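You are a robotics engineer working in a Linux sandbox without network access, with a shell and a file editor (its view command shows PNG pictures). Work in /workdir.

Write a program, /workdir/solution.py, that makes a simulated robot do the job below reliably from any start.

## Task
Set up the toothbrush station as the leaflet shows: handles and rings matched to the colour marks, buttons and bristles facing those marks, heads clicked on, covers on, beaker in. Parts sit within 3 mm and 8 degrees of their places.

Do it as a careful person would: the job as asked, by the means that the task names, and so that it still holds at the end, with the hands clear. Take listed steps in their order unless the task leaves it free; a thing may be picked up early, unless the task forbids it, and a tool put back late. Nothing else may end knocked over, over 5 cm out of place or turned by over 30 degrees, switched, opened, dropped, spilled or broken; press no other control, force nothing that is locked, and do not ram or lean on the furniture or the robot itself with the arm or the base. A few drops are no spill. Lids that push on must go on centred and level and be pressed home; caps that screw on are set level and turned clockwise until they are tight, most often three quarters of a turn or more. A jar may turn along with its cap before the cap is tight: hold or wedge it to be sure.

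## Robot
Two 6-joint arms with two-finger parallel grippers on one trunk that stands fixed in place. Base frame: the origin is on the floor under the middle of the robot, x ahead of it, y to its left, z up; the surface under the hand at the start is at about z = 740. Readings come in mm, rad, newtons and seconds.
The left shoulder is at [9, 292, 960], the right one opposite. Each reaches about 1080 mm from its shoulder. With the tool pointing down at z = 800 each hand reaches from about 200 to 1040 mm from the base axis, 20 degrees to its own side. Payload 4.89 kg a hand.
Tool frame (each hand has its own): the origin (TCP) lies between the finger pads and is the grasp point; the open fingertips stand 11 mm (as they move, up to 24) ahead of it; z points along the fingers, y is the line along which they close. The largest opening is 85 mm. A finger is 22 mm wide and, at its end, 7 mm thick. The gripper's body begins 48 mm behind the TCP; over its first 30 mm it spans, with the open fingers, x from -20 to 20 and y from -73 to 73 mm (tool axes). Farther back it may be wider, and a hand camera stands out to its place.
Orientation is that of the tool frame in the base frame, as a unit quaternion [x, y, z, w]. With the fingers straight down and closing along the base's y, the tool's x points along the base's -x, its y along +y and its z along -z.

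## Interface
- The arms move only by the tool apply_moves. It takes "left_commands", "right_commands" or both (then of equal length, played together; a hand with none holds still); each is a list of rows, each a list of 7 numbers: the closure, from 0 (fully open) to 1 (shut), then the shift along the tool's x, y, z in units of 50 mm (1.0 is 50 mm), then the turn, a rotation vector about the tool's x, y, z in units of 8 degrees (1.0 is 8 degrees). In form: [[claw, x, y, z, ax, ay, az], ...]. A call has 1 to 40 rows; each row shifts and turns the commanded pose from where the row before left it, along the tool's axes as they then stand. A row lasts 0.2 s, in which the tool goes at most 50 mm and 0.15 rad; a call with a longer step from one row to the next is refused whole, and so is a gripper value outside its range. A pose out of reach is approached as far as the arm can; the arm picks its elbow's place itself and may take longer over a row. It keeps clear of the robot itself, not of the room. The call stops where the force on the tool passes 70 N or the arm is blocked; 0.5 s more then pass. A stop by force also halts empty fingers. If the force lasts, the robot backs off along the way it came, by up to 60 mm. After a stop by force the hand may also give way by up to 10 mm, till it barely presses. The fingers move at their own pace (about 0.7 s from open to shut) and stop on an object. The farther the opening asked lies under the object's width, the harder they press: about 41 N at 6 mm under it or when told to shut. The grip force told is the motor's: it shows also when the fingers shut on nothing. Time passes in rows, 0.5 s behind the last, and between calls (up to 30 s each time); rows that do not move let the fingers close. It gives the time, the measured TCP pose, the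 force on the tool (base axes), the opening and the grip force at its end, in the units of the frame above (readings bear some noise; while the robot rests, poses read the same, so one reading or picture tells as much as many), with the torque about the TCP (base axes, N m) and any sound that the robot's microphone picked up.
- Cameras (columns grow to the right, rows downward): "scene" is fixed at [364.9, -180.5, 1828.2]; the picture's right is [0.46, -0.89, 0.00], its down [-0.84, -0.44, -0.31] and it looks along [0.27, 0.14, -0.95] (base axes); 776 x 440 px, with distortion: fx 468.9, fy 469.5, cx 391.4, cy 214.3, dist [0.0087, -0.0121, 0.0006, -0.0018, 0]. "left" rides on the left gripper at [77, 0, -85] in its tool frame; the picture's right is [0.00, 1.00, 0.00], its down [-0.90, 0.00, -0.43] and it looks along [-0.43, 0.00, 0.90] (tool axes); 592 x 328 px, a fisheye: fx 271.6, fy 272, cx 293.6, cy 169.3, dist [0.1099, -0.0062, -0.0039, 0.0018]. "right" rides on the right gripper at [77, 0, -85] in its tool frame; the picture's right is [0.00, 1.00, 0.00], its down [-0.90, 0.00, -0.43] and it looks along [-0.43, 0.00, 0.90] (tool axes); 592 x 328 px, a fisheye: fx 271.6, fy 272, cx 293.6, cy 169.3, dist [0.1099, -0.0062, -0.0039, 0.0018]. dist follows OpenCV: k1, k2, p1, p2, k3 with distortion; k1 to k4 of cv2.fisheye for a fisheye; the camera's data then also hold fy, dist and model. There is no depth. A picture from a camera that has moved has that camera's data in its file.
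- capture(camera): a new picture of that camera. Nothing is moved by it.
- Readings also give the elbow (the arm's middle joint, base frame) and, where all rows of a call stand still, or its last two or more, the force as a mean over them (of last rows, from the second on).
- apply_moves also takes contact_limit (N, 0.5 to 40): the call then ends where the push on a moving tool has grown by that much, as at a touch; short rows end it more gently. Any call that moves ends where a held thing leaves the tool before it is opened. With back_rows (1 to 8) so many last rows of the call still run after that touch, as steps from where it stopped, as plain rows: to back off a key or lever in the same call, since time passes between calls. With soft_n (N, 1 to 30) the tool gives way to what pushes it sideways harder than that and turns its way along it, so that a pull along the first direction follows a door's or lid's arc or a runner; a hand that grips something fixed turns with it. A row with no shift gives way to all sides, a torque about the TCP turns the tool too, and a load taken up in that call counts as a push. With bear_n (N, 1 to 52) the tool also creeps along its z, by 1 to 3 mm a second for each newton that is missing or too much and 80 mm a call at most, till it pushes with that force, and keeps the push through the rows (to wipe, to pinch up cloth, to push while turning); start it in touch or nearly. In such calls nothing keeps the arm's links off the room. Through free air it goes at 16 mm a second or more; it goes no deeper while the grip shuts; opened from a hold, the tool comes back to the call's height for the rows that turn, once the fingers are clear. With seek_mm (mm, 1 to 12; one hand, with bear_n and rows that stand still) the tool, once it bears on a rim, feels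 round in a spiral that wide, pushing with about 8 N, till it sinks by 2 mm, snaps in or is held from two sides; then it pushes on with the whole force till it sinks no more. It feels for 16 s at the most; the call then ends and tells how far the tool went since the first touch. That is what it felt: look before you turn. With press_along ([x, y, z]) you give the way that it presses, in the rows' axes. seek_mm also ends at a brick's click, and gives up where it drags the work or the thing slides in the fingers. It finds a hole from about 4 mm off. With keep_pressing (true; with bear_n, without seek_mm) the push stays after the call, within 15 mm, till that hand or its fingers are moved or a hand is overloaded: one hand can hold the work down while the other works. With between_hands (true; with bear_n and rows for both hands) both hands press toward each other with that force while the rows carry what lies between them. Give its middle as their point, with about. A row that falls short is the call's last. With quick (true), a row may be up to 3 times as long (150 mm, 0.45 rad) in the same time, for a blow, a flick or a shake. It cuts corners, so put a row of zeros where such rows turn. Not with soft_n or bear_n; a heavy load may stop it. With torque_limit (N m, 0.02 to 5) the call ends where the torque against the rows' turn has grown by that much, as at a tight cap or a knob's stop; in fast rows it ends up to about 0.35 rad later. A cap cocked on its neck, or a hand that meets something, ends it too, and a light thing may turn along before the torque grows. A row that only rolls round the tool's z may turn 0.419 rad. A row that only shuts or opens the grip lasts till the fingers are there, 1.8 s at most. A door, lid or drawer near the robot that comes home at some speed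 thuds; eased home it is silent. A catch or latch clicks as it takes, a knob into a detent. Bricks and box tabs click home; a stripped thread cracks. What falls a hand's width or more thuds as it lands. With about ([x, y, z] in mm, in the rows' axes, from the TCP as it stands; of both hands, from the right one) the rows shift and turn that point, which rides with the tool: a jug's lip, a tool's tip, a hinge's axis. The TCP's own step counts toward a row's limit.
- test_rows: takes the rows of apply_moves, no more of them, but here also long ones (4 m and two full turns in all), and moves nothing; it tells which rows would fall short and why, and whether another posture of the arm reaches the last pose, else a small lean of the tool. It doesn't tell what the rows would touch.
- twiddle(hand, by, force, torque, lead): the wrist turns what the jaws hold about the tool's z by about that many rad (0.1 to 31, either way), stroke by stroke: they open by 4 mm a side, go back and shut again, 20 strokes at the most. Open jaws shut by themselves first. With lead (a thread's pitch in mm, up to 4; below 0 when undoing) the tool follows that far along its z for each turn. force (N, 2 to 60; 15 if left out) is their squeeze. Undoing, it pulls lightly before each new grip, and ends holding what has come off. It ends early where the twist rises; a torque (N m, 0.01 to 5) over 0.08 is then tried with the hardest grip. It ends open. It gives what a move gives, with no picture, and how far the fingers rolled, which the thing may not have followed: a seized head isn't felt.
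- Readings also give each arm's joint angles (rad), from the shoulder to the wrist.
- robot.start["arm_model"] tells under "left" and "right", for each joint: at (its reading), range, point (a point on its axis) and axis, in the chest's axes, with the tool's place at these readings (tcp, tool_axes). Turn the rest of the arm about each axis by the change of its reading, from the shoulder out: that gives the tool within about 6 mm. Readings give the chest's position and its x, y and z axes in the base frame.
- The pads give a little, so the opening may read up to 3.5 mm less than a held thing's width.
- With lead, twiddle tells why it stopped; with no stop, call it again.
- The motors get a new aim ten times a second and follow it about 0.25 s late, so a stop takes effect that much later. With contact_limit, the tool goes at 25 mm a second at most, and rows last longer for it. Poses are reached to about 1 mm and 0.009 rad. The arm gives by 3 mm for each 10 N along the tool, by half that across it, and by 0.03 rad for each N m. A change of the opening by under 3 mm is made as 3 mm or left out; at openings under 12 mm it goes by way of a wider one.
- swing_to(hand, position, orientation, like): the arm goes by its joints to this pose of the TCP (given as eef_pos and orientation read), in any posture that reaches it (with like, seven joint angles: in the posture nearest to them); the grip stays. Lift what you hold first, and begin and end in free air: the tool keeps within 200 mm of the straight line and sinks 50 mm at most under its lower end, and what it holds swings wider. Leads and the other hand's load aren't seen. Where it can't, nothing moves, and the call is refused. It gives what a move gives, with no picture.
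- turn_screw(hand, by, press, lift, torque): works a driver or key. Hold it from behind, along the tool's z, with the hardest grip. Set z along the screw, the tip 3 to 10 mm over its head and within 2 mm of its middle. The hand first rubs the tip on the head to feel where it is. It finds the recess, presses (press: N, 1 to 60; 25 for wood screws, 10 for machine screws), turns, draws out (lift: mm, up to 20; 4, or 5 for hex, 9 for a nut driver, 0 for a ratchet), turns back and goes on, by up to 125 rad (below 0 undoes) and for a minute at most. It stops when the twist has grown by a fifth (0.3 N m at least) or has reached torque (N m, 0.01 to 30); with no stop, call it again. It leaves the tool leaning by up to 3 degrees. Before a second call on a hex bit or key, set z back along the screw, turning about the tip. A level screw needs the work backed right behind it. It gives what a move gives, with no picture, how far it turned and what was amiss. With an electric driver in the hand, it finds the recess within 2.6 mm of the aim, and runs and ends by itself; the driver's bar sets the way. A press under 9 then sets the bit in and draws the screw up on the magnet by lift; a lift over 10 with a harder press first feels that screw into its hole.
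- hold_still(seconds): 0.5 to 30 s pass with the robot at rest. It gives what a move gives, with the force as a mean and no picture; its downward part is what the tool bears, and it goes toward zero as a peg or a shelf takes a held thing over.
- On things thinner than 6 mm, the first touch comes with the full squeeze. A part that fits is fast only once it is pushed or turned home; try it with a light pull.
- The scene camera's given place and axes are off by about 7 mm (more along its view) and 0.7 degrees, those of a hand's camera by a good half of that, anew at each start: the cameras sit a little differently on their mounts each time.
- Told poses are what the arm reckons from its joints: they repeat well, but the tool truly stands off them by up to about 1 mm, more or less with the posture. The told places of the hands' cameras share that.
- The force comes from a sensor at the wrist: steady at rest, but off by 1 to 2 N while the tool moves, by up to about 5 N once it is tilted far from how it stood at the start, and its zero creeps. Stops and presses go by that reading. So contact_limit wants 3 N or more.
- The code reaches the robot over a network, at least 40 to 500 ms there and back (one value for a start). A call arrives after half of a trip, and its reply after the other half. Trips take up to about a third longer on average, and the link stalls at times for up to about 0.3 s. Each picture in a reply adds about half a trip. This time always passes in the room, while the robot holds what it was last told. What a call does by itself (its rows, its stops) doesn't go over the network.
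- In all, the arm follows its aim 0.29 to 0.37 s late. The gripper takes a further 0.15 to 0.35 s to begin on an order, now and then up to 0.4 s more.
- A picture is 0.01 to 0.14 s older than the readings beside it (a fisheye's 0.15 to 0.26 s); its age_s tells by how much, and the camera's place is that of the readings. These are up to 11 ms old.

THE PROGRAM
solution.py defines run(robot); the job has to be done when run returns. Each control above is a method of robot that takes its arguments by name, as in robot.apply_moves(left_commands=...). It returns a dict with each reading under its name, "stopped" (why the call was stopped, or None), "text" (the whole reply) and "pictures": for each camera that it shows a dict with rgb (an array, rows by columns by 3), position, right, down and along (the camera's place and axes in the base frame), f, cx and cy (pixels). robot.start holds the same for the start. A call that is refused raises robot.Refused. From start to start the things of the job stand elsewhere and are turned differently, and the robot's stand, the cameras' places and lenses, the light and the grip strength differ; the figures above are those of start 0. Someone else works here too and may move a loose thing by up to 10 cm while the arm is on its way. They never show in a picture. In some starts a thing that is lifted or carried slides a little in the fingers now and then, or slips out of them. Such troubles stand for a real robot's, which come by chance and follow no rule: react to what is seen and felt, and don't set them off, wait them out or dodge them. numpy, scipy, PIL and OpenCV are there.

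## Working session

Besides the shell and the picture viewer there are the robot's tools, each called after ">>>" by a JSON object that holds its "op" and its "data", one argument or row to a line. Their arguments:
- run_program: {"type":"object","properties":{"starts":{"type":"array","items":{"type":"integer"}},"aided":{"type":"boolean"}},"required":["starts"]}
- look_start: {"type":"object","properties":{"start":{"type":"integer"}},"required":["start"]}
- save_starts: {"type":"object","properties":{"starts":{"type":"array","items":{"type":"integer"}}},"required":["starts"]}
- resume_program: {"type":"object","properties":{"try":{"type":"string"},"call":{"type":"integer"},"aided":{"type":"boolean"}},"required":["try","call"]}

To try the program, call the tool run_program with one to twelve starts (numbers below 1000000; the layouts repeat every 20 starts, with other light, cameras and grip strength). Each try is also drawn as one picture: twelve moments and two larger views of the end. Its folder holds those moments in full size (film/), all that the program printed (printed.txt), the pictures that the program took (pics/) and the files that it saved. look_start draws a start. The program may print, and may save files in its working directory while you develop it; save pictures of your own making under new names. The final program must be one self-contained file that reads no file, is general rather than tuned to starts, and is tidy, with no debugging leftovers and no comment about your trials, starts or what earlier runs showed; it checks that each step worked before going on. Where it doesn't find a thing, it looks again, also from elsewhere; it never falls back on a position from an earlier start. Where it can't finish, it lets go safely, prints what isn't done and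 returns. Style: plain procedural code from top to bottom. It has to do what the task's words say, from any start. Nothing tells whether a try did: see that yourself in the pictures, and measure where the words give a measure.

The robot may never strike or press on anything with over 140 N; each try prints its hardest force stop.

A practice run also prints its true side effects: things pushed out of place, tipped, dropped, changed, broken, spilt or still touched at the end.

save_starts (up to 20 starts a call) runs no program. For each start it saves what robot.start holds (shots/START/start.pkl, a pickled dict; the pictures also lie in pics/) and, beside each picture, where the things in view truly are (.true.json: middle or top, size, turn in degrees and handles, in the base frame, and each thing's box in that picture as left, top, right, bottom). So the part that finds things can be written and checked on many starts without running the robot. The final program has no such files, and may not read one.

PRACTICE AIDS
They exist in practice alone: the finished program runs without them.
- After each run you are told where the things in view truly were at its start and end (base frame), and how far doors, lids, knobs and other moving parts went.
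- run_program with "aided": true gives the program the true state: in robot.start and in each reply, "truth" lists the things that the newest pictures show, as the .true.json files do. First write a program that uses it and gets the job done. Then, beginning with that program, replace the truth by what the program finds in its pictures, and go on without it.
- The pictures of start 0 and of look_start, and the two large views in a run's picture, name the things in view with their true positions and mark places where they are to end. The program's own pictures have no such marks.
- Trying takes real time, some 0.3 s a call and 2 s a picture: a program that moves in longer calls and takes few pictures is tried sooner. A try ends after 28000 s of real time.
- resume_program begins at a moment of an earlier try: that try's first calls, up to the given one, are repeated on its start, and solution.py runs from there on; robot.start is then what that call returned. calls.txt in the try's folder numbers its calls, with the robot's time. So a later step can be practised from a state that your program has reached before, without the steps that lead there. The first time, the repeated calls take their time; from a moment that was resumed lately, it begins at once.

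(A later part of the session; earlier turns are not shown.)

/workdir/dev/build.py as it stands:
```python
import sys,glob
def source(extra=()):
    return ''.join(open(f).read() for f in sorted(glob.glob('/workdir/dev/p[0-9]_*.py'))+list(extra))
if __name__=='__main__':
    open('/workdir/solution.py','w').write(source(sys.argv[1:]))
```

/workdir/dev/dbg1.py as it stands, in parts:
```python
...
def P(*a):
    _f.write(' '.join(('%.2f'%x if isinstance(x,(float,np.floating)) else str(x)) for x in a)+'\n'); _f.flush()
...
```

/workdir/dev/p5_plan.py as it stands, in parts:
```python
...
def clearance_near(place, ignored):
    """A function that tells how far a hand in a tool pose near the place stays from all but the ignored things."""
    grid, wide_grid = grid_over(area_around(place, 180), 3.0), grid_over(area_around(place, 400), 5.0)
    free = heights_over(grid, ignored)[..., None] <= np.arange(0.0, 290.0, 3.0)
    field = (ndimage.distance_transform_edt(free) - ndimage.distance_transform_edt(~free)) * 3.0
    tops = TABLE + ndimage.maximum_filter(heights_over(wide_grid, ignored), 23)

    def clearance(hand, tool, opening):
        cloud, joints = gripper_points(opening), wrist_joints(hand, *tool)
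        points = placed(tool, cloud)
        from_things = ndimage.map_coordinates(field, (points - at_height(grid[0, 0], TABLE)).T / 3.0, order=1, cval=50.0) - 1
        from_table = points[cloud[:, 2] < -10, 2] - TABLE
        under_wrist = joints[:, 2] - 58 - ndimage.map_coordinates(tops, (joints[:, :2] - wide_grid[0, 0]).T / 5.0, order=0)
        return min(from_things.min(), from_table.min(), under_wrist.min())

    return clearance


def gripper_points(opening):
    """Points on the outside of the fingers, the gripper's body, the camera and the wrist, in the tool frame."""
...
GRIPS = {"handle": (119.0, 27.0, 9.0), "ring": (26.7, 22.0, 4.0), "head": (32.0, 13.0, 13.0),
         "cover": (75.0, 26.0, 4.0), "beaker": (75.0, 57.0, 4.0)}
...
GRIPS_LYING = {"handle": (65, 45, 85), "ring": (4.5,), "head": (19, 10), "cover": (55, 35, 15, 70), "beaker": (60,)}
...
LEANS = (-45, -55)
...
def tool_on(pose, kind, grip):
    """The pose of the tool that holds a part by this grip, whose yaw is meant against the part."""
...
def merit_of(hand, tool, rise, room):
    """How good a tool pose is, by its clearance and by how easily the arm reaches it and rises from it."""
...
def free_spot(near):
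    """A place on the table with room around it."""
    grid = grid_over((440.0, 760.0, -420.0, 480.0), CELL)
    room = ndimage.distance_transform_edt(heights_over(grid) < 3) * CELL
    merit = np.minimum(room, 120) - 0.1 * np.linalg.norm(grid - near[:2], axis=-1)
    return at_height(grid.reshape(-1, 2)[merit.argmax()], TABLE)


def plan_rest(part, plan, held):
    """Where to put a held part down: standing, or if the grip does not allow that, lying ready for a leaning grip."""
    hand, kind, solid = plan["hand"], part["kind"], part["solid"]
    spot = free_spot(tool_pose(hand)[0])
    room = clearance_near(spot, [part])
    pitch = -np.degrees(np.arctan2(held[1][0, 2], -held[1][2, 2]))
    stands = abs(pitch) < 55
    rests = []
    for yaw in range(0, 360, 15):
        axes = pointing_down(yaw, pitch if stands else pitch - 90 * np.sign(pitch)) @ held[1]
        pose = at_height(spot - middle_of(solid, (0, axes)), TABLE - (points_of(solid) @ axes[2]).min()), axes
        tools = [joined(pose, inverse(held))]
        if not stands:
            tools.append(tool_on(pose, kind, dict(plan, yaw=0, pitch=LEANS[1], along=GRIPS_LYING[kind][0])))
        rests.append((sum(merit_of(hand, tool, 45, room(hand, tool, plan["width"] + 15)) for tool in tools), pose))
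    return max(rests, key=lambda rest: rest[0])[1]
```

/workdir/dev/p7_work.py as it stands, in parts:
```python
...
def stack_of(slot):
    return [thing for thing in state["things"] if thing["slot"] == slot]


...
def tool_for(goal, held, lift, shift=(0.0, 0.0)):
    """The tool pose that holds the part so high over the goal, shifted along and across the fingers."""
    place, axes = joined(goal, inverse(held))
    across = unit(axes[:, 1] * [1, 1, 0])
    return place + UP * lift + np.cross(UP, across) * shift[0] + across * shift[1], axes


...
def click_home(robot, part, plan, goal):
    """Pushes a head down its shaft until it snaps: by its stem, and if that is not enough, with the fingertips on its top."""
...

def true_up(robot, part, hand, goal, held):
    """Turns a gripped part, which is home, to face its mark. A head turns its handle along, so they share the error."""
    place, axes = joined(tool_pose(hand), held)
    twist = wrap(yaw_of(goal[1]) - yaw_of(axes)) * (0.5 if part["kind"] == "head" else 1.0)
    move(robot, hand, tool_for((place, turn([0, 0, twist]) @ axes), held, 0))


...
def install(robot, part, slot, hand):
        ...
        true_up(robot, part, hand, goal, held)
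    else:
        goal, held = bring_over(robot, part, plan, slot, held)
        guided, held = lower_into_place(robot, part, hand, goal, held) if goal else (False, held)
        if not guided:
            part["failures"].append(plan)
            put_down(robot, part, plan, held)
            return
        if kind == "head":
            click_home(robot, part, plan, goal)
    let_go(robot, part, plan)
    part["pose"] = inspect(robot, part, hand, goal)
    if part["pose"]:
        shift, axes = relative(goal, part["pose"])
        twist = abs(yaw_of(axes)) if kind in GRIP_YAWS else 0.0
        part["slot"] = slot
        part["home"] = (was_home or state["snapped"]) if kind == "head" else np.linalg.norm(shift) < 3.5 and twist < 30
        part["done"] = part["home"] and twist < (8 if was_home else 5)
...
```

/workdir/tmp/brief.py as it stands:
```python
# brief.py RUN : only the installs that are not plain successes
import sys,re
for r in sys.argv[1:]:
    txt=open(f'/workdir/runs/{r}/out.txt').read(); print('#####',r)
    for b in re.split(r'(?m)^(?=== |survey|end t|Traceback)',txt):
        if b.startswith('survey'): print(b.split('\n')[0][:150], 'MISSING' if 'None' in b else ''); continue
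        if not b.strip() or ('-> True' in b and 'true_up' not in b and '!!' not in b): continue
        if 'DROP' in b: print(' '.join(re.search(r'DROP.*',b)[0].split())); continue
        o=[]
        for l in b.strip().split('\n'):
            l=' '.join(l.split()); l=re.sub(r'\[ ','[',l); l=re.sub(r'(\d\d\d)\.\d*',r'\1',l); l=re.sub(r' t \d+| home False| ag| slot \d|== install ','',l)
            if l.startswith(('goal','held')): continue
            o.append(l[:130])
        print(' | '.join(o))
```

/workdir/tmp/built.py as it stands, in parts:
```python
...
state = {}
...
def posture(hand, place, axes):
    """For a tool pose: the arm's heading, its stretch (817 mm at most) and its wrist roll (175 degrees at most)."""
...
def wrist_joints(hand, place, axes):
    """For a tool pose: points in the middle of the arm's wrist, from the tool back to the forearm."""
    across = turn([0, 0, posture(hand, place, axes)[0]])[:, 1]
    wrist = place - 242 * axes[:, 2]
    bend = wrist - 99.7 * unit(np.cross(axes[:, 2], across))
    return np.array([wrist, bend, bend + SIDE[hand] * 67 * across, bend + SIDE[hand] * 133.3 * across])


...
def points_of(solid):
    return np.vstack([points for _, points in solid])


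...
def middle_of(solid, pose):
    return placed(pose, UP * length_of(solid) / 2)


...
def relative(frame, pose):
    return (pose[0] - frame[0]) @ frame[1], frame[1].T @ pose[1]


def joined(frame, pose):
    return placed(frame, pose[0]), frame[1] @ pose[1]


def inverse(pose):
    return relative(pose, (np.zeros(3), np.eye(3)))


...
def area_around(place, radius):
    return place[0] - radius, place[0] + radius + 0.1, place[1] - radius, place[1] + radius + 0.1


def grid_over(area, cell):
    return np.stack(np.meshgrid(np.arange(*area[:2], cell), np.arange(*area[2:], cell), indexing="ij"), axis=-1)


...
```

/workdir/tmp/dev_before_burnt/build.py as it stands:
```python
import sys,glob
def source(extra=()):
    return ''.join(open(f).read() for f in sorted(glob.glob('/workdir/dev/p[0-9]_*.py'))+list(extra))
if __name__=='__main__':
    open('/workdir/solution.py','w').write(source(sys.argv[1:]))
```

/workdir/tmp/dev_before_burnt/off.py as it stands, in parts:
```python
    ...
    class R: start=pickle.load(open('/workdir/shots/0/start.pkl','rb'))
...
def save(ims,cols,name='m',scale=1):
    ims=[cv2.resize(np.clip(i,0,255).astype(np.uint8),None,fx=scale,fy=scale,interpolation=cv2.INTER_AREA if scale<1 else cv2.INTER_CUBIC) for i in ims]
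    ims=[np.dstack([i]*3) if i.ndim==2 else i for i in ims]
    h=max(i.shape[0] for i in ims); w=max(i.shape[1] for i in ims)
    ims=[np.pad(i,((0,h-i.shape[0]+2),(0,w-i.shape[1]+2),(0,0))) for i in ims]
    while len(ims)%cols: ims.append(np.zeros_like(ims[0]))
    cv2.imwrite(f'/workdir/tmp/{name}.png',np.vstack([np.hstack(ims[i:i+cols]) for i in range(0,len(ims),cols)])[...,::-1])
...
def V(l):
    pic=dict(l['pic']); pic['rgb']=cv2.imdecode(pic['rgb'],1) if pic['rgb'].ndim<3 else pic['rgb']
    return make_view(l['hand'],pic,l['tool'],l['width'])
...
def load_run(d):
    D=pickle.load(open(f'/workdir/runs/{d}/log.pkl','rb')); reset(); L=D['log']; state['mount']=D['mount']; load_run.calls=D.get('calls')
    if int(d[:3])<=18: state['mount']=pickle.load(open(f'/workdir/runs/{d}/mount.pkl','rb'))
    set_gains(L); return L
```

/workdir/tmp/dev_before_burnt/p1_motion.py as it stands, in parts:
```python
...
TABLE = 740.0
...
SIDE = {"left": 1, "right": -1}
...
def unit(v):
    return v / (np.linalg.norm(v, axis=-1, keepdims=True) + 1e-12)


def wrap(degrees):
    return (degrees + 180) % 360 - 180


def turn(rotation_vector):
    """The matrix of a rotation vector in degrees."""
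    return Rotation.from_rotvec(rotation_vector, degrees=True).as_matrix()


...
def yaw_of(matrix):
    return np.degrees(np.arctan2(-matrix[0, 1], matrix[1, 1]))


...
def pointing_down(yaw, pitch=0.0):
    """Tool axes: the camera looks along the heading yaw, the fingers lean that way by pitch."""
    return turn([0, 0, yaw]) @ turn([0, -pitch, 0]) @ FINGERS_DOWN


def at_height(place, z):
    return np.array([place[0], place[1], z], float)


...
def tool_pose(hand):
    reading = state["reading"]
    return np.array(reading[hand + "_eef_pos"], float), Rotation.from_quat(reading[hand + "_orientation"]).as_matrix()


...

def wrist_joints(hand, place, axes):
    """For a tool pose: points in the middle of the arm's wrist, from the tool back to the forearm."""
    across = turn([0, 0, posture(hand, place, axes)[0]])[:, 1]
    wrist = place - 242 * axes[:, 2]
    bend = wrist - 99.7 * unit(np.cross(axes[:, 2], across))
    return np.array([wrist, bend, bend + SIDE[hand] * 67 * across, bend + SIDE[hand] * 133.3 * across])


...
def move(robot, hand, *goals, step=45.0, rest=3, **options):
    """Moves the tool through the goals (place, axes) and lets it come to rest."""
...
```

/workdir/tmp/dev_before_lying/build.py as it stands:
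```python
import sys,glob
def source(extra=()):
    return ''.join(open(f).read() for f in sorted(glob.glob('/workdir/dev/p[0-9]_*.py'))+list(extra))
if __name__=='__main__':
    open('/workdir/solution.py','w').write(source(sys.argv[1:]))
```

```bash
cd /workdir; python3 tmp/brief.py 026_start49 026_start51 026_start55 026_start52 026_start53 026_start50 026_start54 026_start1008 | cut -c1-420; echo; grep -n "install handle green\|install head slot 0" -A8 runs/026_start49/out.txt | cut -c1-150 | head -50
```

```text
##### 026_start49
survey True mount {'left': array([ 0.9,  2.2, -7. ,  0.2,  0.3, -0.5]), 'right': array([ 3.8,  3.2, -6.2, -0.1, -0. , -0.1])} 
head call 336 [622 -30.6 748 ] left | check #152 3 0.58 | pick #156 [-0.1 0. 32.5] w 12.90 43.10 [158, 158, 0] clear 8.90 | lowered #160 True 15.12 pecks 1 | press 28 False F 27.50 z 947 | press 35 False F 31.90 z 940 | press 42 True F 40.70 z 974 | placed #165 [0.7 0.6 0.3] twist -14.2 | -> False home True
head call 381 [472 144 881] left | check #168 3 0.70 | pick #172 [-0.4 0.4 32.2] w 12.90 42.90 [22, 22, 0] clear 30.90 | true_up | placed #177 [-0.4 0.3 0.1] twist -8.2 | -> False home True
head call 408 [472 145 881] left | check #180 3 0.67 | pick #184 [-0.5 0.2 31.5] w 13.10 43.90 [22, 22, 0] clear 30.51 | true_up | placed #189 [0.1 0.5 0.3] twist -3.8 | -> True home True
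end calls 756 real 1850 cpu 209
##### 026_start51
survey True mount {'left': array([ 1.2, -2.2,  3.6,  0.5,  0.1, -0.3]), 'right': array([ 2.4,  2.4,  4.5, -0.3,  0.1,  0.2])} 
handle pink call 120 [518 413 740 ] left | check #56 3 0.65 button 1.5 | pick #60 [-1.2 0.4 119 ] w 26.60 32.60 [0, 0, 0] clear 29.41 | !! call 137 bring_over [665 290 1066 ] F [-1. -0.2 0.2] w 18.00 stopped in row 16 (left hand): the held thing left the tool; the c | put_down #60 None None tooltilt 0 | -> False
== look_again #89 call 206 missing []
handle pink call 206 [646 298 755] left LYING | check #92 3 0.56 button 1.4 | pick #96 [81.4 0. 37.8] w 28.80 38.70 [0, 0, 85] clear 0.77 | put_down #97 [427 83.5 756] True tooltilt 17 | -> False
handle pink call 226 [427 83.5 756] right LYING | check #100 3 0.69 button 0.6 | pick #104 [42. 0.1 62.7] w 26.60 32.20 [0, -45, 65] clear 25.27 | put_down #105 [480 132 739] False tooltilt 44 | -> False
handle pink call 248 [480 132 739] left | check #108 3 0.59 button 0.6 | pick #112 [-0.4 -0.5 118] w 26.60 32.00 [180, 180, 0] clear 29.43 | !! call 268 bring_over [480 132 1044] F [-1.4 -0.1 0. ] w 18.00 stopped in row 6 (left hand): the held thing left the tool; the co | put_down #112 None None tooltilt 0 | -> False
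== look_again #124 call 298 missing []
cover call 683 [685 -136 740 ] left | check #290 3 0.54 | pick #294 [0.6 0. 75.1] w 26.30 19.00 [0, 0, 0] clear 27.18 | !! call 700 bring_over [689 154 1065] F [-0.8 -1.3 1.2] w 21.60 stopped in row 16 (left hand): the held thing left the tool; the c | put_down #294 None None tooltilt 0 | -> False
== look_again #353 call 861 missing []
cover call 861 [715 97.8 754] left LYING | check #356 3 0.60 | pick #360 [61.3 -0. 41.6] w 25.90 18.90 [0, -20, 70] clear 5.33 | put_down #361 [777 41. 753] True tooltilt 22 | -> False
cover call 881 [777 41. 753] right LYING | check #364 3 0.47 | pick #368 [35.1 -0.7 56.4] w 25.90 19.10 [0, -45, 55] clear 25.30 | put_down #369 [744 -16.6 740] False tooltilt 45 | -> False
end calls 992 real 2139 cpu 261
##### 026_start55
survey True mount {'left': array([ 2. , -1.7, -0.2, -0.2, -0.3,  0.2]), 'right': array([-1.4,  1.6,  6.7,  0.1, -0.1, -0.3])} 
cover call 498 [690 -498 740 ] right | check #218 3 0.53 | pick #222 [-0.6 0.2 74.9] w 26.00 23.10 [0, 180, 0] clear 36.11 | !! call 515 bring_over [706 -282 1065] F [0.3 -1.4 0.8] w 22.40 stopped in row 14 (right hand): the held thing left the tool; the  | put_down #222 None None tooltilt 0 | -> False
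== look_again #285 call 663 missing []
cover call 663 [670 -330 752] left LYING | check #288 3 0.65 | pick #292 [34.7 0.1 55.5] w 25.60 22.60 [0, -38, 55] clear 8.47 | !! call 679 put_down [713 -341 888] F [-1.8 -0.7 0.2] w 25.60 stopped in row 40 (left hand): the arm was blocked (forearm on somet | put_down #293 [724 -336 740] False tooltilt 44 | -> False
end calls 764 real 1799 cpu 218
##### 026_start52
survey True mount {'left': array([-0.7,  5.4, -5.8, -0.1, -0.2, -0. ]), 'right': array([-0.4, -3.5, -9.7, -0.1, -0. , -0.1])} 
end calls 700 real 1726 cpu 189
##### 026_start53
survey True mount {'left': array([ 2.7,  5.2, -3.8,  0.2, -0.2,  0.2]), 'right': array([ 2. , -1.8,  0.2, -0.2,  0.1, -0.6])} 
ring purple call 305 [836 9.2 740 ] left | check #137 3 0.56 | pick #139 None w 33.10 0.10 None [0, 0, 0] clear 27.66 | -> False
end calls 710 real 1662 cpu 191
##### 026_start50
survey True mount {'left': array([ 2.2,  0.3, -5.4,  0.1,  0. , -0.2]), 'right': array([-1. , -3.8, -2.1, -0.2,  0.5,  0.5])} 
end calls 711 real 1674 cpu 194
##### 026_start54
survey True mount {'left': array([ 1.1, -0.2, -0.8,  0.3,  0.4, -0. ]), 'right': array([-1.5,  2.3, -4.9,  0.2, -0.2,  0.2])} 
end calls 701 real 1683 cpu 186
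##### 026_start1008
survey True mount {'left': array([ 1.2,  2.9,  1.8, -0.1,  0.2, -0. ]), 'right': array([ 0.5, -0.5, -6.1, -0.2,  0.1,  0.1])} 
end calls 699 real 1636 cpu 190

3:== install handle green slot 0 call 47 t 95.70 [738.5  82.  740. ] left 
4-  check #24 3  ag 0.66 button 0.9
5-  pick #28 [ -0.5   0.  118.7] w 26.90 42.30  [0, 0, 0] clear 40.60
6-    goal [0. 0. 0.] base 
7-  lowered #32 True 0.01 pecks 1
8-  placed #37 [ 0.5  0.1 -0.6] twist 0.9 
9-   -> True home True
10-== install handle orange slot 1 call 84 t 210.10 [645.7 220.9 740. ] left 
11-  check #40 3  ag 0.69 button 0.9
--
60:== install head slot 0 call 336 t 743.20 [622.2 -30.6 748. ] left 
61-  check #152 3  ag 0.58 
62-  pick #156 [-0.1  0.  32.5] w 12.90 43.10  [158, 158, 0] clear 8.90
63-    held #157 [-2.8  0.  51.7] moved [-2.6  0.  19.2] [-0.  -3.7 -0. ] ag 0.46  tilt 4 w 13.10
64-    goal [ 0.  -0.1  0. ] base 
65-  lowered #160 True 15.12 pecks 1
66-  press 28 False F 27.50 z 947.70
67-  press 35 False F 31.90 z 940.10
68-  press 42 True F 40.70 z 974.00
--
71:== install head slot 0 call 381 t 850.50 [472.3 144.6 881.3] left 
72-  check #168 3  ag 0.70 
73-  pick #172 [-0.4  0.4 32.2] w 12.90 42.90  [22, 22, 0] clear 30.90
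74-  true_up
75-  placed #177 [-0.4  0.3  0.1] twist -8.2 
76-   -> False home True
77:== install head slot 0 call 408 t 910.20 [472.2 145.8 881.1] left 
78-  check #180 3  ag 0.67 
79-  pick #184 [-0.5  0.2 31.5] w 13.10 43.90  [22, 22, 0] clear 30.51
80-  true_up
81-  placed #189 [0.1 0.5 0.3] twist -3.8 
82-   -> True home True
83-== install head slot 1 call 435 t 966.40 [ 602.2 -139.8  748. ] right 
84-  check #192 3  ag 0.63 
85-  pick #196 [-0.4  0.5 31.2] w 12.90 43.00  [22, 22, 0] clear 8.90
```

```bash
cd /workdir && cat > tmp/g3.py <<'E'
exec(open('/workdir/dev/off.py').read())
L=load_run('026_start55'); C=load_run.calls
for c in C:
    if 674<=c[0]<=684: r=c[4]; h=c[2]; R=Rotation.from_quat(r[h+'_orientation']).as_matrix(); print(c[0],c[1],h,c[3],np.array(r[h+'_eef_pos']),'z',R[:,2],r['stopped']); 
for c in C:
    if c[0] in(679,681): r=c[4]; h=c[2]; R=Rotation.from_quat(r[h+'_orientation']).as_matrix(); print(posture(h,np.array(r[h+'_eef_pos']),R)); print(wrist_joints(h,np.array(r[h+'_eef_pos']),R))
ims=[V(L[i])['rgb'] for i in (293,)]
L=load_run('026_start49')
ims+=[cv2.resize(V(L[i])['rgb'][140:304,148:444],None,fx=2,fy=2,interpolation=cv2.INTER_CUBIC) for i in (156,157,160)]
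save(ims,2)
E
python3 tmp/g3.py; grep -n "^679\|^ *679" runs/026_start55/calls.txt | cut -c1-400; ls runs/026_start55/film
```

```text
675 pick_up left {'contact_limit': 4} [ 608.1 -321.3  774.9] z [ 0.61 -0.09 -0.79] None
677 pick_up left {} [ 608.1 -321.3  775. ] z [ 0.61 -0.09 -0.79] None
679 put_down left {} [ 713.1 -341.5  888.4] z [ 0.69 -0.19 -0.7 ] stopped in row 40 (left hand): the arm was blocked (forearm on something outside); the commanded pose is now the measured one
681 put_down left {'contact_limit': 3} [ 710.5 -332.2  809.4] z [ 0.67 -0.18 -0.72] None
682 put_down left {'contact_limit': 3} [ 710.4 -332.8  804.9] z [ 0.67 -0.18 -0.72] stopped in row 5 (left hand): the force on the tool changed by as much as was asked; the commanded pose now lies on the row's line, as far along as the tool got
683 put_down left {} [ 710.3 -332.9  804.9] z [ 0.67 -0.18 -0.72] None
684 put_down left {} [ 710.3 -332.9  835.3] z [ 0.67 -0.18 -0.72] None
(np.float64(-46.87883392233531), np.float64(780.0494028167655), np.float64(24.32309679099654))
[[ 546.72 -294.96 1057.86]
 [ 495.35 -240.1   992.35]
 [ 544.25 -194.3   992.35]
 [ 592.64 -148.98  992.35]]
(np.float64(-46.55065289504877), np.float64(774.2635660332951), np.float64(24.02311163916976))
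[[ 547.78 -288.96  983.23]
 [ 494.87 -233.11  919.81]
 [ 543.51 -187.03  919.81]
 [ 591.65 -141.44  919.81]]
679:679 1316.6 s apply_moves
00_0s.png
01_32s.png
02_78s.png
03_158s.png
04_227s.png
05_326s.png
06_514s.png
07_707s.png
08_920s.png
09_1091s.png
10_1283s.png
11_1469s.png
```

View /workdir/tmp/m.png

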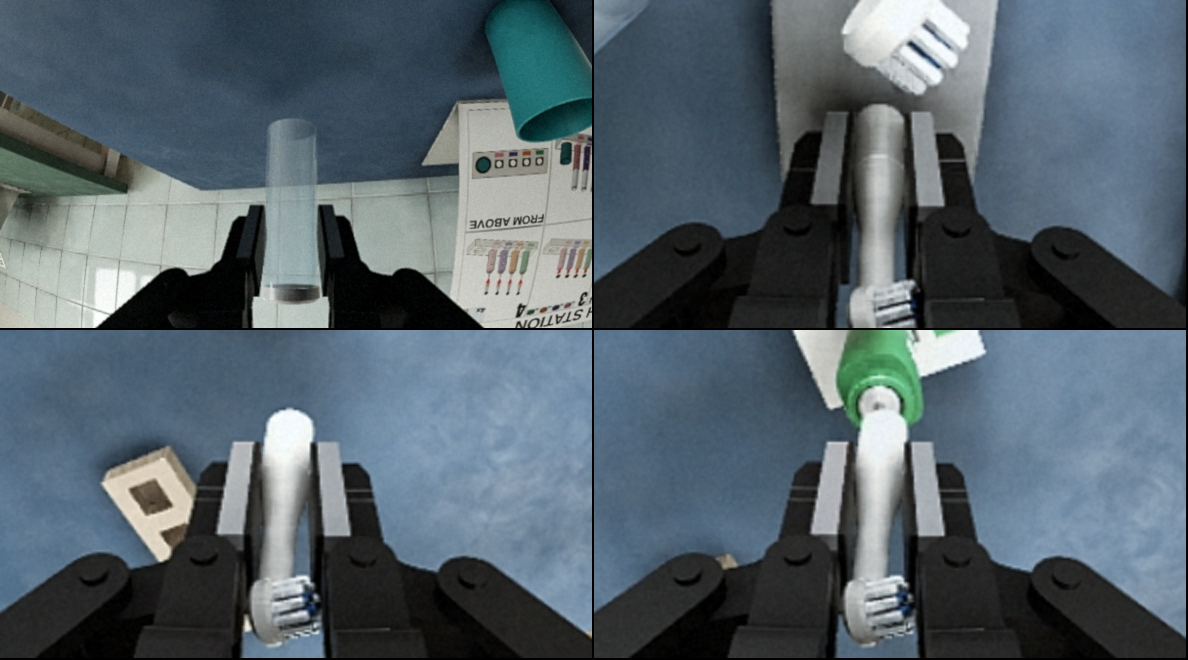

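```bash
cd /workdir && cat > tmp/g4.py <<'E'
exec(open('/workdir/dev/off.py').read())
S=pickle.load(open('/workdir/shots/0/start.pkl','rb'))
print(state['shoulder']); m=S['arm_model']['left']
for k in m: print(k,np.array(m[k]).round(2).tolist())
print(S['left_elbow'])
E
python3 tmp/g4.py
```

```text
{'left': array([ 59.9, 419.9, 960.2]), 'right': array([  59.9, -420.1,  960.2])}
at [0.38, 0.25, 0.0, 1.54, 1.79, 1.57, 0.38]
range [[-2.97, 2.97], [-1.66, 1.95], [0.0, 0.0], [0.03, 2.86], [-1.15, 4.76], [-2.97, 2.97], [-3.05, 3.05]]
point [[60.0, 420.0, 0.0], [8.9, 291.8, 0.0], [8.9, 291.8, 0.0], [153.2, 375.3, 412.3], [508.9, 233.6, 328.5], [461.9, 115.6, 328.5], [554.8, 78.6, 228.6]]
axis [[0.0, 0.0, -1.0], [0.37, 0.93, 0.0], [0.0, 0.0, 0.0], [0.37, 0.93, 0.0], [-0.37, -0.93, 0.0], [0.93, -0.37, 0.0], [-0.0, 0.0, 1.0]]Traceback (most recent call last):
  File "/workdir/tmp/g4.py", line 4, in <module>
    for k in m: print(k,np.array(m[k]).round(2).tolist())
                        ~~~~~~~~~~~~~~~~~~~~^^^
numpy._core._exceptions._UFuncOutputCastingError: Cannot cast ufunc 'multiply' output from dtype('float64') to dtype('bool') with casting rule 'same_kind'
```

View /workdir/runs/026_start55/film/10_1283s.png

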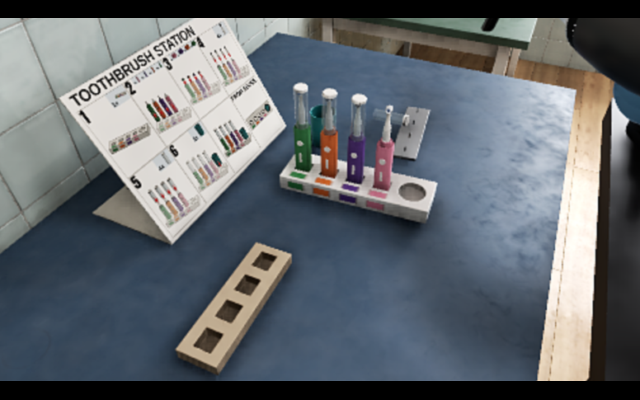

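```bash
cd /workdir && python3 - <<'E'
def sub(f,a,b):
    s=open(f).read(); assert s.count(a)==1,(f,a,s.count(a)); open(f,'w').write(s.replace(a,b))
sub('dev/p1_motion.py','''def wrist_joints(hand, place, axes):
    """For a tool pose: points in the middle of the arm's wrist, from the tool back to the forearm."""
    across = turn([0, 0, posture(hand, place, axes)[0]])[:, 1]
    wrist = place - 242 * axes[:, 2]
    bend = wrist - 99.7 * unit(np.cross(axes[:, 2], across))
    return np.array([wrist, bend, bend + SIDE[hand] * 67 * across, bend + SIDE[hand] * 133.3 * across])
''','''def arm_points(hand, place, axes):
    """For a tool pose: points along the middle of the arm, from the wrist back to the elbow."""
    heading, stretch, _ = posture(hand, place, axes)
    across, shoulder = turn([0, 0, heading])[:, 1], state["shoulder"][hand]
    wrist = place - 242 * axes[:, 2]
    bend = wrist - 99.7 * unit(np.cross(axes[:, 2], across))
    forearm_end = bend + SIDE[hand] * 133.3 * across
    raised = np.degrees(np.arccos(min(1.0, (425 ** 2 + stretch ** 2 - 392 ** 2) / (2 * 425 * stretch))))
    elbow = shoulder + 425 * turn(-raised * across) @ unit(forearm_end - shoulder)
    return np.vstack([wrist, bend, (bend + forearm_end) / 2, np.linspace(forearm_end, elbow, 8)])
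''')
sub('dev/p5_plan.py','''        cloud, joints = gripper_points(opening), wrist_joints(hand, *tool)
''','''        cloud, arm = gripper_points(opening), arm_points(hand, *tool)
''')
sub('dev/p5_plan.py','''        under_wrist = joints[:, 2] - 58 - ndimage.map_coordinates(tops, (joints[:, :2] - wide_grid[0, 0]).T / 5.0, order=0)
        return min(from_things.min(), from_table.min(), under_wrist.min())
''','''        under_arm = arm[:, 2] - 58 - ndimage.map_coordinates(tops, (arm[:, :2] - wide_grid[0, 0]).T / 5.0, order=0)
        return min(from_things.min(), from_table.min(), under_arm.min())
''')
sub('dev/p5_plan.py','grid_over(area_around(place, 400), 5.0)','grid_over(area_around(place, 550), 5.0)')
sub('dev/p5_plan.py','''    spot = free_spot(tool_pose(hand)[0])
    room = clearance_near(spot, [part])
    pitch = -np.degrees(np.arctan2(held[1][0, 2], -held[1][2, 2]))
    stands = abs(pitch) < 55
    rests = []
    for yaw in range(0, 360, 15):
        axes = pointing_down(yaw, pitch if stands else pitch - 90 * np.sign(pitch)) @ held[1]
        pose = at_height(spot - middle_of(solid, (0, axes)), TABLE - (points_of(solid) @ axes[2]).min()), axes
        tools = [joined(pose, inverse(held))]
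        if not stands:
            tools.append(tool_on(pose, kind, dict(plan, yaw=0, pitch=LEANS[1], along=GRIPS_LYING[kind][0])))
        rests.append((sum(merit_of(hand, tool, 45, room(hand, tool, plan["width"] + 15)) for tool in tools), pose))
    return max(rests, key=lambda rest: rest[0])[1]
''','''    pitch = -np.degrees(np.arctan2(held[1][0, 2], -held[1][2, 2]))
    stands = abs(pitch) < 55
    rests = []
    for detour, near in ((0, tool_pose(hand)[0]), (3, np.array([560.0, 330.0 * SIDE[hand]]))):
        spot = free_spot(near)
        room = clearance_near(spot, [part])
        for yaw in range(0, 360, 15):
            axes = pointing_down(yaw, pitch if stands else pitch - 90 * np.sign(pitch)) @ held[1]
            pose = at_height(spot - middle_of(solid, (0, axes)), TABLE - (points_of(solid) @ axes[2]).min()), axes
            tools = [joined(pose, inverse(held))]
            if not stands:
                tools.append(tool_on(pose, kind, dict(plan, yaw=0, pitch=LEANS[1], along=GRIPS_LYING[kind][0])))
            rests.append((sum(merit_of(hand, tool, 45, room(hand, tool, plan["width"] + 15)) for tool in tools) - detour, pose))
    return max(rests, key=lambda rest: rest[0])[1]
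''')
sub('dev/p7_work.py','''def true_up(robot, part, hand, goal, held):
    """Turns a gripped part, which is home, to face its mark. A head turns its handle along, so they share the error."""
    place, axes = joined(tool_pose(hand), held)
    twist = wrap(yaw_of(goal[1]) - yaw_of(axes)) * (0.5 if part["kind"] == "head" else 1.0)
    move(robot, hand, tool_for((place, turn([0, 0, twist]) @ axes), held, 0))
''','''def true_up(robot, hand, slot, held):
    """Turns a gripped part, which is home, to face its mark. A head turns its handle along, so they share the error."""
    pose = joined(tool_pose(hand), held)
    handles = [thing for thing in stack_of(slot) if thing["kind"] == "handle"]
    twists = [yaw_of(relative(state["base"]["pose"], turned)[1]) for turned in [pose] + [thing["pose"] for thing in handles]]
    back = np.zeros(3), turn([0, 0, -np.mean(twists)])
    move(robot, hand, tool_for(joined(pose, back), held, 0))
    for thing in handles:
        thing["pose"] = joined(thing["pose"], back)
''')
sub('dev/p7_work.py','true_up(robot, part, hand, goal, held)\n','true_up(robot, hand, slot, held)\n')
sub('dev/p7_work.py','''        if kind == "head":
            click_home(''','''        # A head that slid off its flats may have turned: it is left loose on its shaft, to be gripped anew.
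        if kind == "head" and np.linalg.norm(held[0]) < GRIPS[kind][0] + 10:
            click_home(''')
E
cat > tmp/g5.py <<'E'
exec(open('/workdir/dev/off.py').read())
S=pickle.load(open('/workdir/shots/0/start.pkl','rb'))
for h in SIDE: print(arm_points(h,*tool_pose(h))[[3,-1]],[S[k] for k in S if k.startswith(h) and 'elbow' in k])
E
python3 tmp/g5.py; grep -h "held #" runs/0{18,19,22,23,25,26}_*/out.txt | awk '{print}' | grep -c . ; for r in runs/0{18,19,22,23,25,26}_*; do awk -v r=$r '/== install/{k=$3; s=""} /held #/{s=$0} /placed #/{ if(k=="head" && s!="") print substr(r,6), substr(s,1,75), "|", substr($0,1,75)}' $r/out.txt; done | sed 's/  */ /g' | cut -c1-190
```

```text
[[ 511.61  239.29 1288.5 ]
 [ 156.06  381.45 1372.39]] [[152.9, 375.1, 1371.7]]
[[ 516.39 -485.22 1274.64]
 [ 141.8  -431.78 1377.07]] [[142.1, -425.1, 1377.0]]
650
018_start0 held #137 [-0.3 1.2 32.1] moved [0.1 0.5 0.1] [ 0.1 -0.2 0. ] ag 0.47 | placed #139 [-0.6 0.1 -1.8] [ 0. 2. -0.2] ag 0.63 err[ 1.3 -0. -0.9]
018_start0 held #151 [-0.8 0.8 32.2] moved [-0.4 -0.2 0. ] [ 0.1 -0.3 0.5] ag 0 | placed #153 [-0. 0.9 -1.3] [0. 1.2 0.8] ag 0.64 err[ 0.7 -0. -0.3] ya
018_start0 held #164 [-1.7 0.9 34.3] moved [-0.4 0.1 -0.1] [ 0.1 -0.2 -0.2] ag 0 | placed #166 [ 0.2 0.8 -1.4] [0.1 1.3 0.6] ag 0.60 
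018_start0 held #177 [-0.7 0.6 32.9] moved [-0.3 0.1 -0. ] [-0. -0. -0.5] ag 0 | placed #179 [-0.5 0.1 -1.1] [0. 1.4 0.1] ag 0.61 
018_start1 held #136 [-0.8 0.2 35.4] moved [-0.3 -0.3 -0.1] [ 0.1 -0.1 0.1] ag 0 | placed #138 [-0.6 0.3 -3. ] [ 0.1 -1.4 1.4] ag 0.73 err[ 1.4 0.4 -2.1]
018_start1 held #149 [-0.1 -1.6 32.6] moved [-0.4 -0.1 -0.1] [ 0.1 0.1 -1. ] ag 0 | placed #151 [-0.2 0.3 -1.6] [-0.4 1.7 2.6] ag 0.64 err[-3.4 0. -0.6]
018_start1 held #162 [-0. -0.9 32.6] moved [0.3 0.2 0. ] [-0.1 0.1 0.2] ag 0.45 | placed #164 [-1.2 0. 1.2] [-0.2 0.3 -3.7] ag 0.51 
018_start1 held #175 [ 3.2 -0.1 21.5] moved [-0.2 -0.1 -0.1] [-0.1 0.1 0. ] ag 0 | placed #177 [-1.1 0.4 1.9] [ 0. -0.8 1.2] ag 0.34 
018_start2 held #138 [ 0.1 0.4 32.1] moved [-0.2 -0. -0. ] [ 0. 0.1 -0.1] ag 0 | placed #140 [-0.1 0.4 -1. ] [0.6 1.2 0.4] ag 0.64 err[0.7 1.5 0.2] yaw-1
018_start2 held #151 [ 0.3 1.3 32.7] moved [0.2 0.3 0.2] [-0.1 -0.1 -0.9] ag 0.57 | placed #153 [-0.1 0.7 1.2] [0.4 0.3 1.4] ag 0.59 err[1.5 1.4 2.6] yaw-5
018_start2 held #164 [ 0.1 -0.9 31.8] moved [ 0.2 -0.2 -0. ] [0.2 0.2 1. ] ag 0.45 | placed #166 [-1. 0.1 -1.7] [0.5 1.1 2.7] ag 0.64 
018_start3 held #139 [-0.1 0.8 32.7] moved [-0.1 0.2 -0. ] [-0. 0.2 0.3] ag 0 | placed #141 [-1. -0.4 -1.5] [-0.2 1.7 -0.5] ag 0.66 err[0.3 1.5 0.5] ya
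018_start3 held #152 [-0. 0.7 31.8] moved [-0.4 -0. -0. ] [-0. -0.1 -0.1] ag 0 | placed #154 [-1.1 -0.3 -0.2] [ 0.2 0.7 -0.2] ag 0.59 err[-0.6 0.9 1.1]
018_start3 held #166 [ 0.2 0.4 31.3] moved [0.1 0. 0.1] [0.1 0.2 0.5] ag 0.61 er | placed #168 [-3.4 -1. 6.5] [-0.6 1.4 2.2] ag 0.54 err[-0.3 3.6 7.4]
018_start3 held #179 [ 1.1 0.9 32.5] moved [-0.3 0.3 -0.1] [-0.1 0.2 0.4] ag 0 | placed #181 [ 0.2 0.6 -3.1] [ 0.2 1.2 -1.7] ag 0.66 
018_start4 held #139 [-3.4 1.3 35.5] moved [0.2 0.1 0. ] [-0. 0.3 -0.6] ag 0.59 | placed #141 [ 0.2 1.8 -0.4] [1.7 0.6 1.1] ag 0.44 
018_start4 held #152 [-0.3 1. 32.6] moved [-0.2 0.1 0. ] [-0.1 -0.6 -0.2] ag 0 | placed #154 [-0.2 0.8 -1.1] [-0.2 1.6 -1.9] ag 0.62 
018_start4 held #165 [-0. 0.5 31.5] moved [ 0.1 -0.1 -0. ] [-0.1 0.1 -0.3] ag 0 | placed #167 [-1.3 0.2 0.7] [-0.1 1.5 -2.4] ag 0.62 
018_start4 held #178 [ 0.6 1.2 32.4] moved [-0. 0.1 -0. ] [-0.1 -0.2 0.5] ag 0 | placed #180 [-0.2 0.1 -2.4] [ 0.7 -0.8 3.7] ag 0.59 err[-1.7 -0.8 -0.4]
018_start5 held #136 [ 0.7 -0.2 32.9] moved [-0.1 -0.3 0.1] [-0. -0.1 -0.8] ag 0 | placed #138 [-1.2 -0.7 2.3] [-1.2 0.1 -3.4] ag 0.35 
018_start5 held #149 [-1.7 1.1 32.4] moved [-0.3 0.2 0. ] [-0. -0.2 0.1] ag 0 | placed #151 [1.2 1. 0.5] [ 0.8 -0.3 -1.6] ag 0.47 err[ 1.6 -0.3 2.2] ya
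018_start5 held #163 [ 1.5 -0.1 32.8] moved [0.1 0.3 0.2] [ 0.1 -0.4 -1.4] ag 0.60 | placed #165 [-1. 0.2 0.5] [ 0.4 -0.6 -2. ] ag 0.47 err[ 0.7 -3.3 2.3]
018_start5 held #176 [ 0.8 -0.6 31.9] moved [-0.1 -0.2 0. ] [-0.1 -0.1 -0.1] ag 0 | placed #178 [-0.6 0.5 -1. ] [ 0.1 1.7 -0.3] ag 0.60 
019_start11 held #140 [ 2.3 0.5 33.3] moved [ 0. -0. 0.] [ 0. -0. 0.] ag 0.47 er | placed #142 1.96 err[-0.3 1. -0. ] yaw-6
019_start7 held #135 [-0.3 -0.5 32.4] moved [ 0.2 -0.4 -0.1] [0. 0.5 0. ] ag 0.63 | placed #140 -0.83 err[ 1.1 0.6 -0. ] yaw-7
022_start14 held #231 [-0.4 -0.1 31.6] moved [ 0.2 -0.5 -0.5] [0. 0.5 0. ] ag 0.72 | placed #239 [0.8 0.4 0.7] twist -0.8 err[-0.4 0.2 0.7] yaw-1
022_start18 held #217 [ 0. 0.3 30.5] moved [ 0.3 0.2 -2.2] [ 0. 1. -0.] ag 0.65 | placed #225 [-0.1 -0.1 0.3] twist 0.1 err[-0.8 -0.1 0.3] yaw+1
025_start42 held #286 [ 0.2 0.4 31.2] moved [ 0.1 0.3 -0.6] [-0. 0.4 -0. ] ag 0 | placed #293 [-0.3 -0.9 0.3] twist 1.7 err[-0.5 -0.2 0.3] yaw+0
025_start45 held #332 [ 0.7 0.4 30.7] moved [ 0.5 0.4 -0.9] [0. 1.4 0. ] ag 0.66 | placed #340 [-0.8 0.6 1. ] twist -0.4 
025_start46 held #243 [ 0.2 -0.5 31.7] moved [ 0.3 -0.4 -0.2] [-0. 0.9 0. ] ag 0 | placed #251 [ 0.8 -0.3 0.5] twist 0.7 err[-0.9 -0.1 0.5] yaw+0
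025_start46 held #311 [-0.3 -0.2 31.5] moved [ 0.3 -0.2 -0.6] [ 0. 0.9 -0. ] ag 0 | placed #319 [1. 0.3 1. ] twist 0.6 
026_start1008 held #158 [ 0.3 -0.4 31. ] moved [ 0.3 -0.5 -0.4] [0. 0.9 0. ] ag 0.59 | placed #166 [0.6 0.2 1.2] twist 1.6 
026_start49 held #157 [-2.8 0. 51.7] moved [-2.6 0. 19.2] [-0. -3.7 -0. ] ag 0 | placed #165 [0.7 0.6 0.3] twist -14.2 
026_start50 held #207 [ 0.8 -0.3 31.4] moved [ 0.5 -0.4 -0.4] [ 0. 1.6 -0. ] ag 0 | placed #213 [ 0.5 -0.8 0.5] twist 2.4 
026_start54 held #157 [ 0.5 -0.7 29.1] moved [ 0.1 -0.1 -1.9] [-0. 0.3 0. ] ag 0 | placed #165 [-0. 0.7 0.2] twist -1.0 
026_start54 held #189 [-0.2 -0.1 32.7] moved [ 0.1 -0.4 -0. ] [-0. 0.3 0. ] ag 0 | placed #197 [ 0.1 -0.5 -0. ] twist 0.7 
026_start54 held #205 [-0.1 -0.3 31.7] moved [ 0.1 -0.4 -0.1] [ 0. 0.2 -0. ] ag 0 | placed #213 [0.5 0.3 0.1] twist -2.9 
026_start55 held #173 [-0.4 -0.5 30.6] moved [ 0.3 -0.4 -0.4] [-0. 1.2 0. ] ag 0 | placed #181 [0.6 0.9 0.4] twist -0.3 
026_start55 held #205 [-0.5 -0.2 31.8] moved [ 0.2 -0.3 -0.3] [-0. 0.5 0. ] ag 0 | placed #215 [0.2 0.4 0.2] twist 2.3 
```

```bash
cd /workdir && cat > dev/t_slide.py <<'E'


TODO={'high':2,'head':1,'handle':1}
_pick_up=pick_up
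def pick_up(robot,part,plan,views):
    if part['kind']=='head' and TODO['high'] and part['tries']==1:
        TODO['high']-=1; old=GRIPS['head']; GRIPS['head']=(51.0,13.0,13.0); P('  FORCED HIGH')
        r=_pick_up(robot,part,plan,views); GRIPS['head']=old; return r
    return _pick_up(robot,part,plan,views)
_bring=bring_over
def bring_over(robot,part,plan,slot,held):
    k=part['kind']
    if k in TODO and TODO[k] and part['tries']==1 and np.linalg.norm(held[0])<GRIPS[k][0]+8:
        TODO[k]-=1; P('  FORCED TWIST'); plan['last yaw']+=9 if k=='head' else 6
        g,h=_bring(robot,part,plan,slot,held); plan['last yaw']=plan['yaw']
        if not g: return g,h
        t=turn([0,0,9 if k=='head' else 6])
        return (g[0],g[1]@t.T),(h[0],h[1]@t.T)
    return _bring(robot,part,plan,slot,held)
E
python3 dev/build.py dev/dbg1.py dev/t_slide.py && python3 -c "import ast;ast.parse(open('solution.py').read())"
```

```text
(no output)
```

>>> {"op": "run_program", "data": {
  "starts": [56,57,58],
  "aided": true
}}

```text
start 56: the program ran to its end; ended at 5994 s after 2536 calls; force stops 0; side effects: tb ring purple on the floor; picture: runs/027_start56/film.png
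truly, at the start (base frame, mm): charging base middle [442.0, 141.0, 757.0], turned 96.0 degrees; green brush handle middle [739.0, 109.0, 814.0], turned 1.0 degrees; green ring middle [793.0, 322.0, 744.0], turned 63.0 degrees; clear brush cover middle [345.0, -221.0, 782.0], turned 53.0 degrees; orange brush handle middle [707.0, 372.0, 814.0], turned -174.0 degrees; orange ring middle [731.0, 223.0, 744.0], turned -166.0 degrees; clear brush cover middle [670.0, 56.0, 782.0], turned -132.0 degrees; purple brush handle middle [572.0, 188.0, 814.0], turned -155.0 degrees; purple ring middle [594.0, 83.0, 744.0], turned 137.0 degrees; clear brush cover middle [488.0, -87.0, 782.0], turned 82.0 degrees; pink brush handle middle [559.0, 341.0, 814.0], turned -17.0 degrees; pink ring middle [464.0, 363.0, 744.0], turned 14.0 degrees; clear brush cover middle [471.0, -388.0, 782.0], turned 148.0 degrees; teal rinse beaker middle [671.0, -138.0, 781.0], turned 74.0 degrees; brush head middle [538.0, -158.0, 783.0], turned -71.0 degrees; brush head middle [533.0, -212.0, 783.0], turned -136.0 degrees
truly, at the end (base frame, mm): charging base middle [442.0, 141.0, 757.0], turned 96.0 degrees; green brush handle middle [454.0, 26.0, 828.0], turned 94.0 degrees; green ring middle [454.0, 27.0, 876.0], turned 171.0 degrees; clear brush cover middle [345.0, -221.0, 782.0], turned 53.0 degrees; orange brush handle middle [449.0, 82.0, 828.0], turned 96.0 degrees; orange ring middle [449.0, 81.0, 876.0], turned -108.0 degrees; clear brush cover middle [670.0, 56.0, 782.0], turned -132.0 degrees; purple brush handle middle [333.0, 113.0, 753.0], turned 152.0 degrees; clear brush cover middle [488.0, -87.0, 782.0], turned 82.0 degrees; pink brush handle middle [437.0, 191.0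, 828.0], turned 95.0 degrees; pink ring middle [438.0, 191.0, 876.0], turned 110.0 degrees; clear brush cover middle [471.0, -388.0, 782.0], turned 148.0 degrees; teal rinse beaker middle [671.0, -138.0, 781.0], turned 74.0 degrees; brush head middle [438.0, 191.0, 930.0], turned 95.0 degrees; brush head middle [449.0, 82.0, 916.0], turned 98.0 degrees; brush head middle [454.0, 26.0, 916.0], turned 98.0 degrees
Not done: 2 head(s) not in place.
Not done: 4 cover(s) not in place.
Not done: 1 beaker(s) not in place.

start 57: the program ran to its end; ended at 1918 s after 973 calls; force stops 1, the hardest at 109 N; side effects: none; picture: runs/027_start57/film.png
truly, at the start (base frame, mm): charging base middle [708.0, -49.0, 757.0], turned -84.0 degrees; green brush handle middle [601.0, 392.0, 814.0], turned -47.0 degrees; green ring middle [828.0, 357.0, 744.0], turned 165.0 degrees; clear brush cover middle [818.0, -264.0, 782.0], turned -168.0 degrees; orange brush handle middle [868.0, 207.0, 814.0], turned 47.0 degrees; orange ring middle [844.0, -50.0, 744.0], turned -42.0 degrees; clear brush cover middle [611.0, -160.0, 782.0], turned -153.0 degrees; purple brush handle middle [601.0, 243.0, 814.0], turned -16.0 degrees; purple ring middle [885.0, 312.0, 744.0], turned -35.0 degrees; clear brush cover middle [814.0, -139.0, 782.0], turned 121.0 degrees; pink brush handle middle [858.0, 57.0, 814.0], turned -30.0 degrees; pink ring middle [654.0, 216.0, 744.0], turned -126.0 degrees; clear brush cover middle [706.0, -347.0, 782.0], turned -121.0 degrees; teal rinse beaker middle [546.0, -18.0, 781.0], turned 102.0 degrees; brush head middle [579.0, -265.0, 783.0], turned -85.0 degrees; brush head middle [560.0, -316.0, 783.0], turned -150.0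 degrees
truly, at the end (base frame, mm): charging base middle [708.0, -49.0, 757.0], turned -84.0 degrees; green brush handle middle [581.0, 190.0, 814.0], turned -62.0 degrees; green ring middle [582.0, 190.0, 862.0], turned 105.0 degrees; clear brush cover middle [818.0, -264.0, 782.0], turned -168.0 degrees; orange brush handle middle [701.0, 11.0, 828.0], turned -85.0 degrees; orange ring middle [701.0, 11.0, 876.0], turned -120.0 degrees; clear brush cover middle [611.0, -160.0, 782.0], turned -153.0 degrees; purple brush handle middle [708.0, -43.0, 828.0], turned -83.0 degrees; purple ring middle [707.0, -44.0, 876.0], turned -119.0 degrees; clear brush cover middle [814.0, -139.0, 782.0], turned 121.0 degrees; pink brush handle middle [714.0, -98.0, 828.0], turned -83.0 degrees; pink ring middle [715.0, -98.0, 876.0], turned 152.0 degrees; teal rinse beaker middle [546.0, -18.0, 781.0], turned 102.0 degrees; brush head middle [580.0, 190.0, 909.0], turned -61.0 degrees; brush head middle [701.0, 11.0, 916.0], turned -74.0 degrees; brush head middle [714.0, -98.0, 916.0], turned -85.0 degrees
Not done: 1 head(s) not in place.
Not done: 4 cover(s) not in place.
Not done: 1 beaker(s) not in place.

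start 58: the program ran to its end; ended at 1881 s after 944 calls; force stops 0; side effects: none; picture: runs/027_start58/film.png
truly, at the start (base frame, mm): charging base middle [439.0, 6.0, 757.0], turned 153.0 degrees; green brush handle middle [460.0, 367.0, 814.0], turned 112.0 degrees; green ring middle [554.0, 187.0, 744.0], turned 100.0 degrees; clear brush cover middle [839.0, -280.0, 782.0], turned -60.0 degrees; orange brush handle middle [390.0, 247.0, 814.0], turned 42.0 degrees; orange ring middle [761.0, 377.0, 744.0], turned 104.0 degrees; clear brush cover middle [736.0, -232.0, 782.0], turned -169.0 degrees; purple brush handle middle [531.0, 250.0, 814.0], turned 109.0 degrees; purple ring middle [430.0, 452.0, 744.0], turned 10.0 degrees; clear brush cover middle [450.0, -172.0, 782.0], turned 10.0 degrees; pink brush handle middle [453.0, 241.0, 814.0], turned -170.0 degrees; pink ring middle [684.0, 17.0, 744.0], turned 169.0 degrees; clear brush cover middle [667.0, -131.0, 782.0], turned -107.0 degrees; teal rinse beaker middle [667.0, -52.0, 781.0], turned 70.0 degrees; brush head middle [529.0, -159.0, 783.0], turned -64.0 degrees; brush head middle [530.0, -213.0, 783.0], turned -129.0 degrees
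truly, at the end (base frame, mm): charging base middle [439.0, 6.0, 757.0], turned 153.0 degrees; green brush handle middle [542.0, -47.0, 828.0], turned 155.0 degrees; green ring middle [542.0, -46.0, 876.0], turned 74.0 degrees; clear brush cover middle [394.0, 28.0, 914.0], turned 93.0 degrees; orange brush handle middle [493.0, -22.0, 828.0], turned 151.0 degrees; orange ring middle [493.0, -22.0, 876.0], turned 78.0 degrees; clear brush cover middle [542.0, -46.0, 914.0], turned -16.0 degrees; purple brush handle middle [444.0, 3.0, 828.0], turned 154.0 degrees; purple ring middle [444.0, 4.0, 876.0], turned -15.0 degrees; clear brush cover middle [444.0, 4.0, 914.0], turned 163.0 degrees; pink brush handle middle [394.0, 28.0, 828.0], turned 149.0 degrees; pink ring middle [394.0, 28.0, 876.0], turned -107.0 degrees; clear brush cover middle [493.0, -22.0, 914.0], turned 1.0 degrees; teal rinse beaker middle [340.0, 57.0, 803.0], turned 13.0 degrees; brush head middle [444.0, 4.0, 917.0], turned 154.0 degrees; brush head middle [542.0, -46.0, 916.0], turned 153.0 degrees
```

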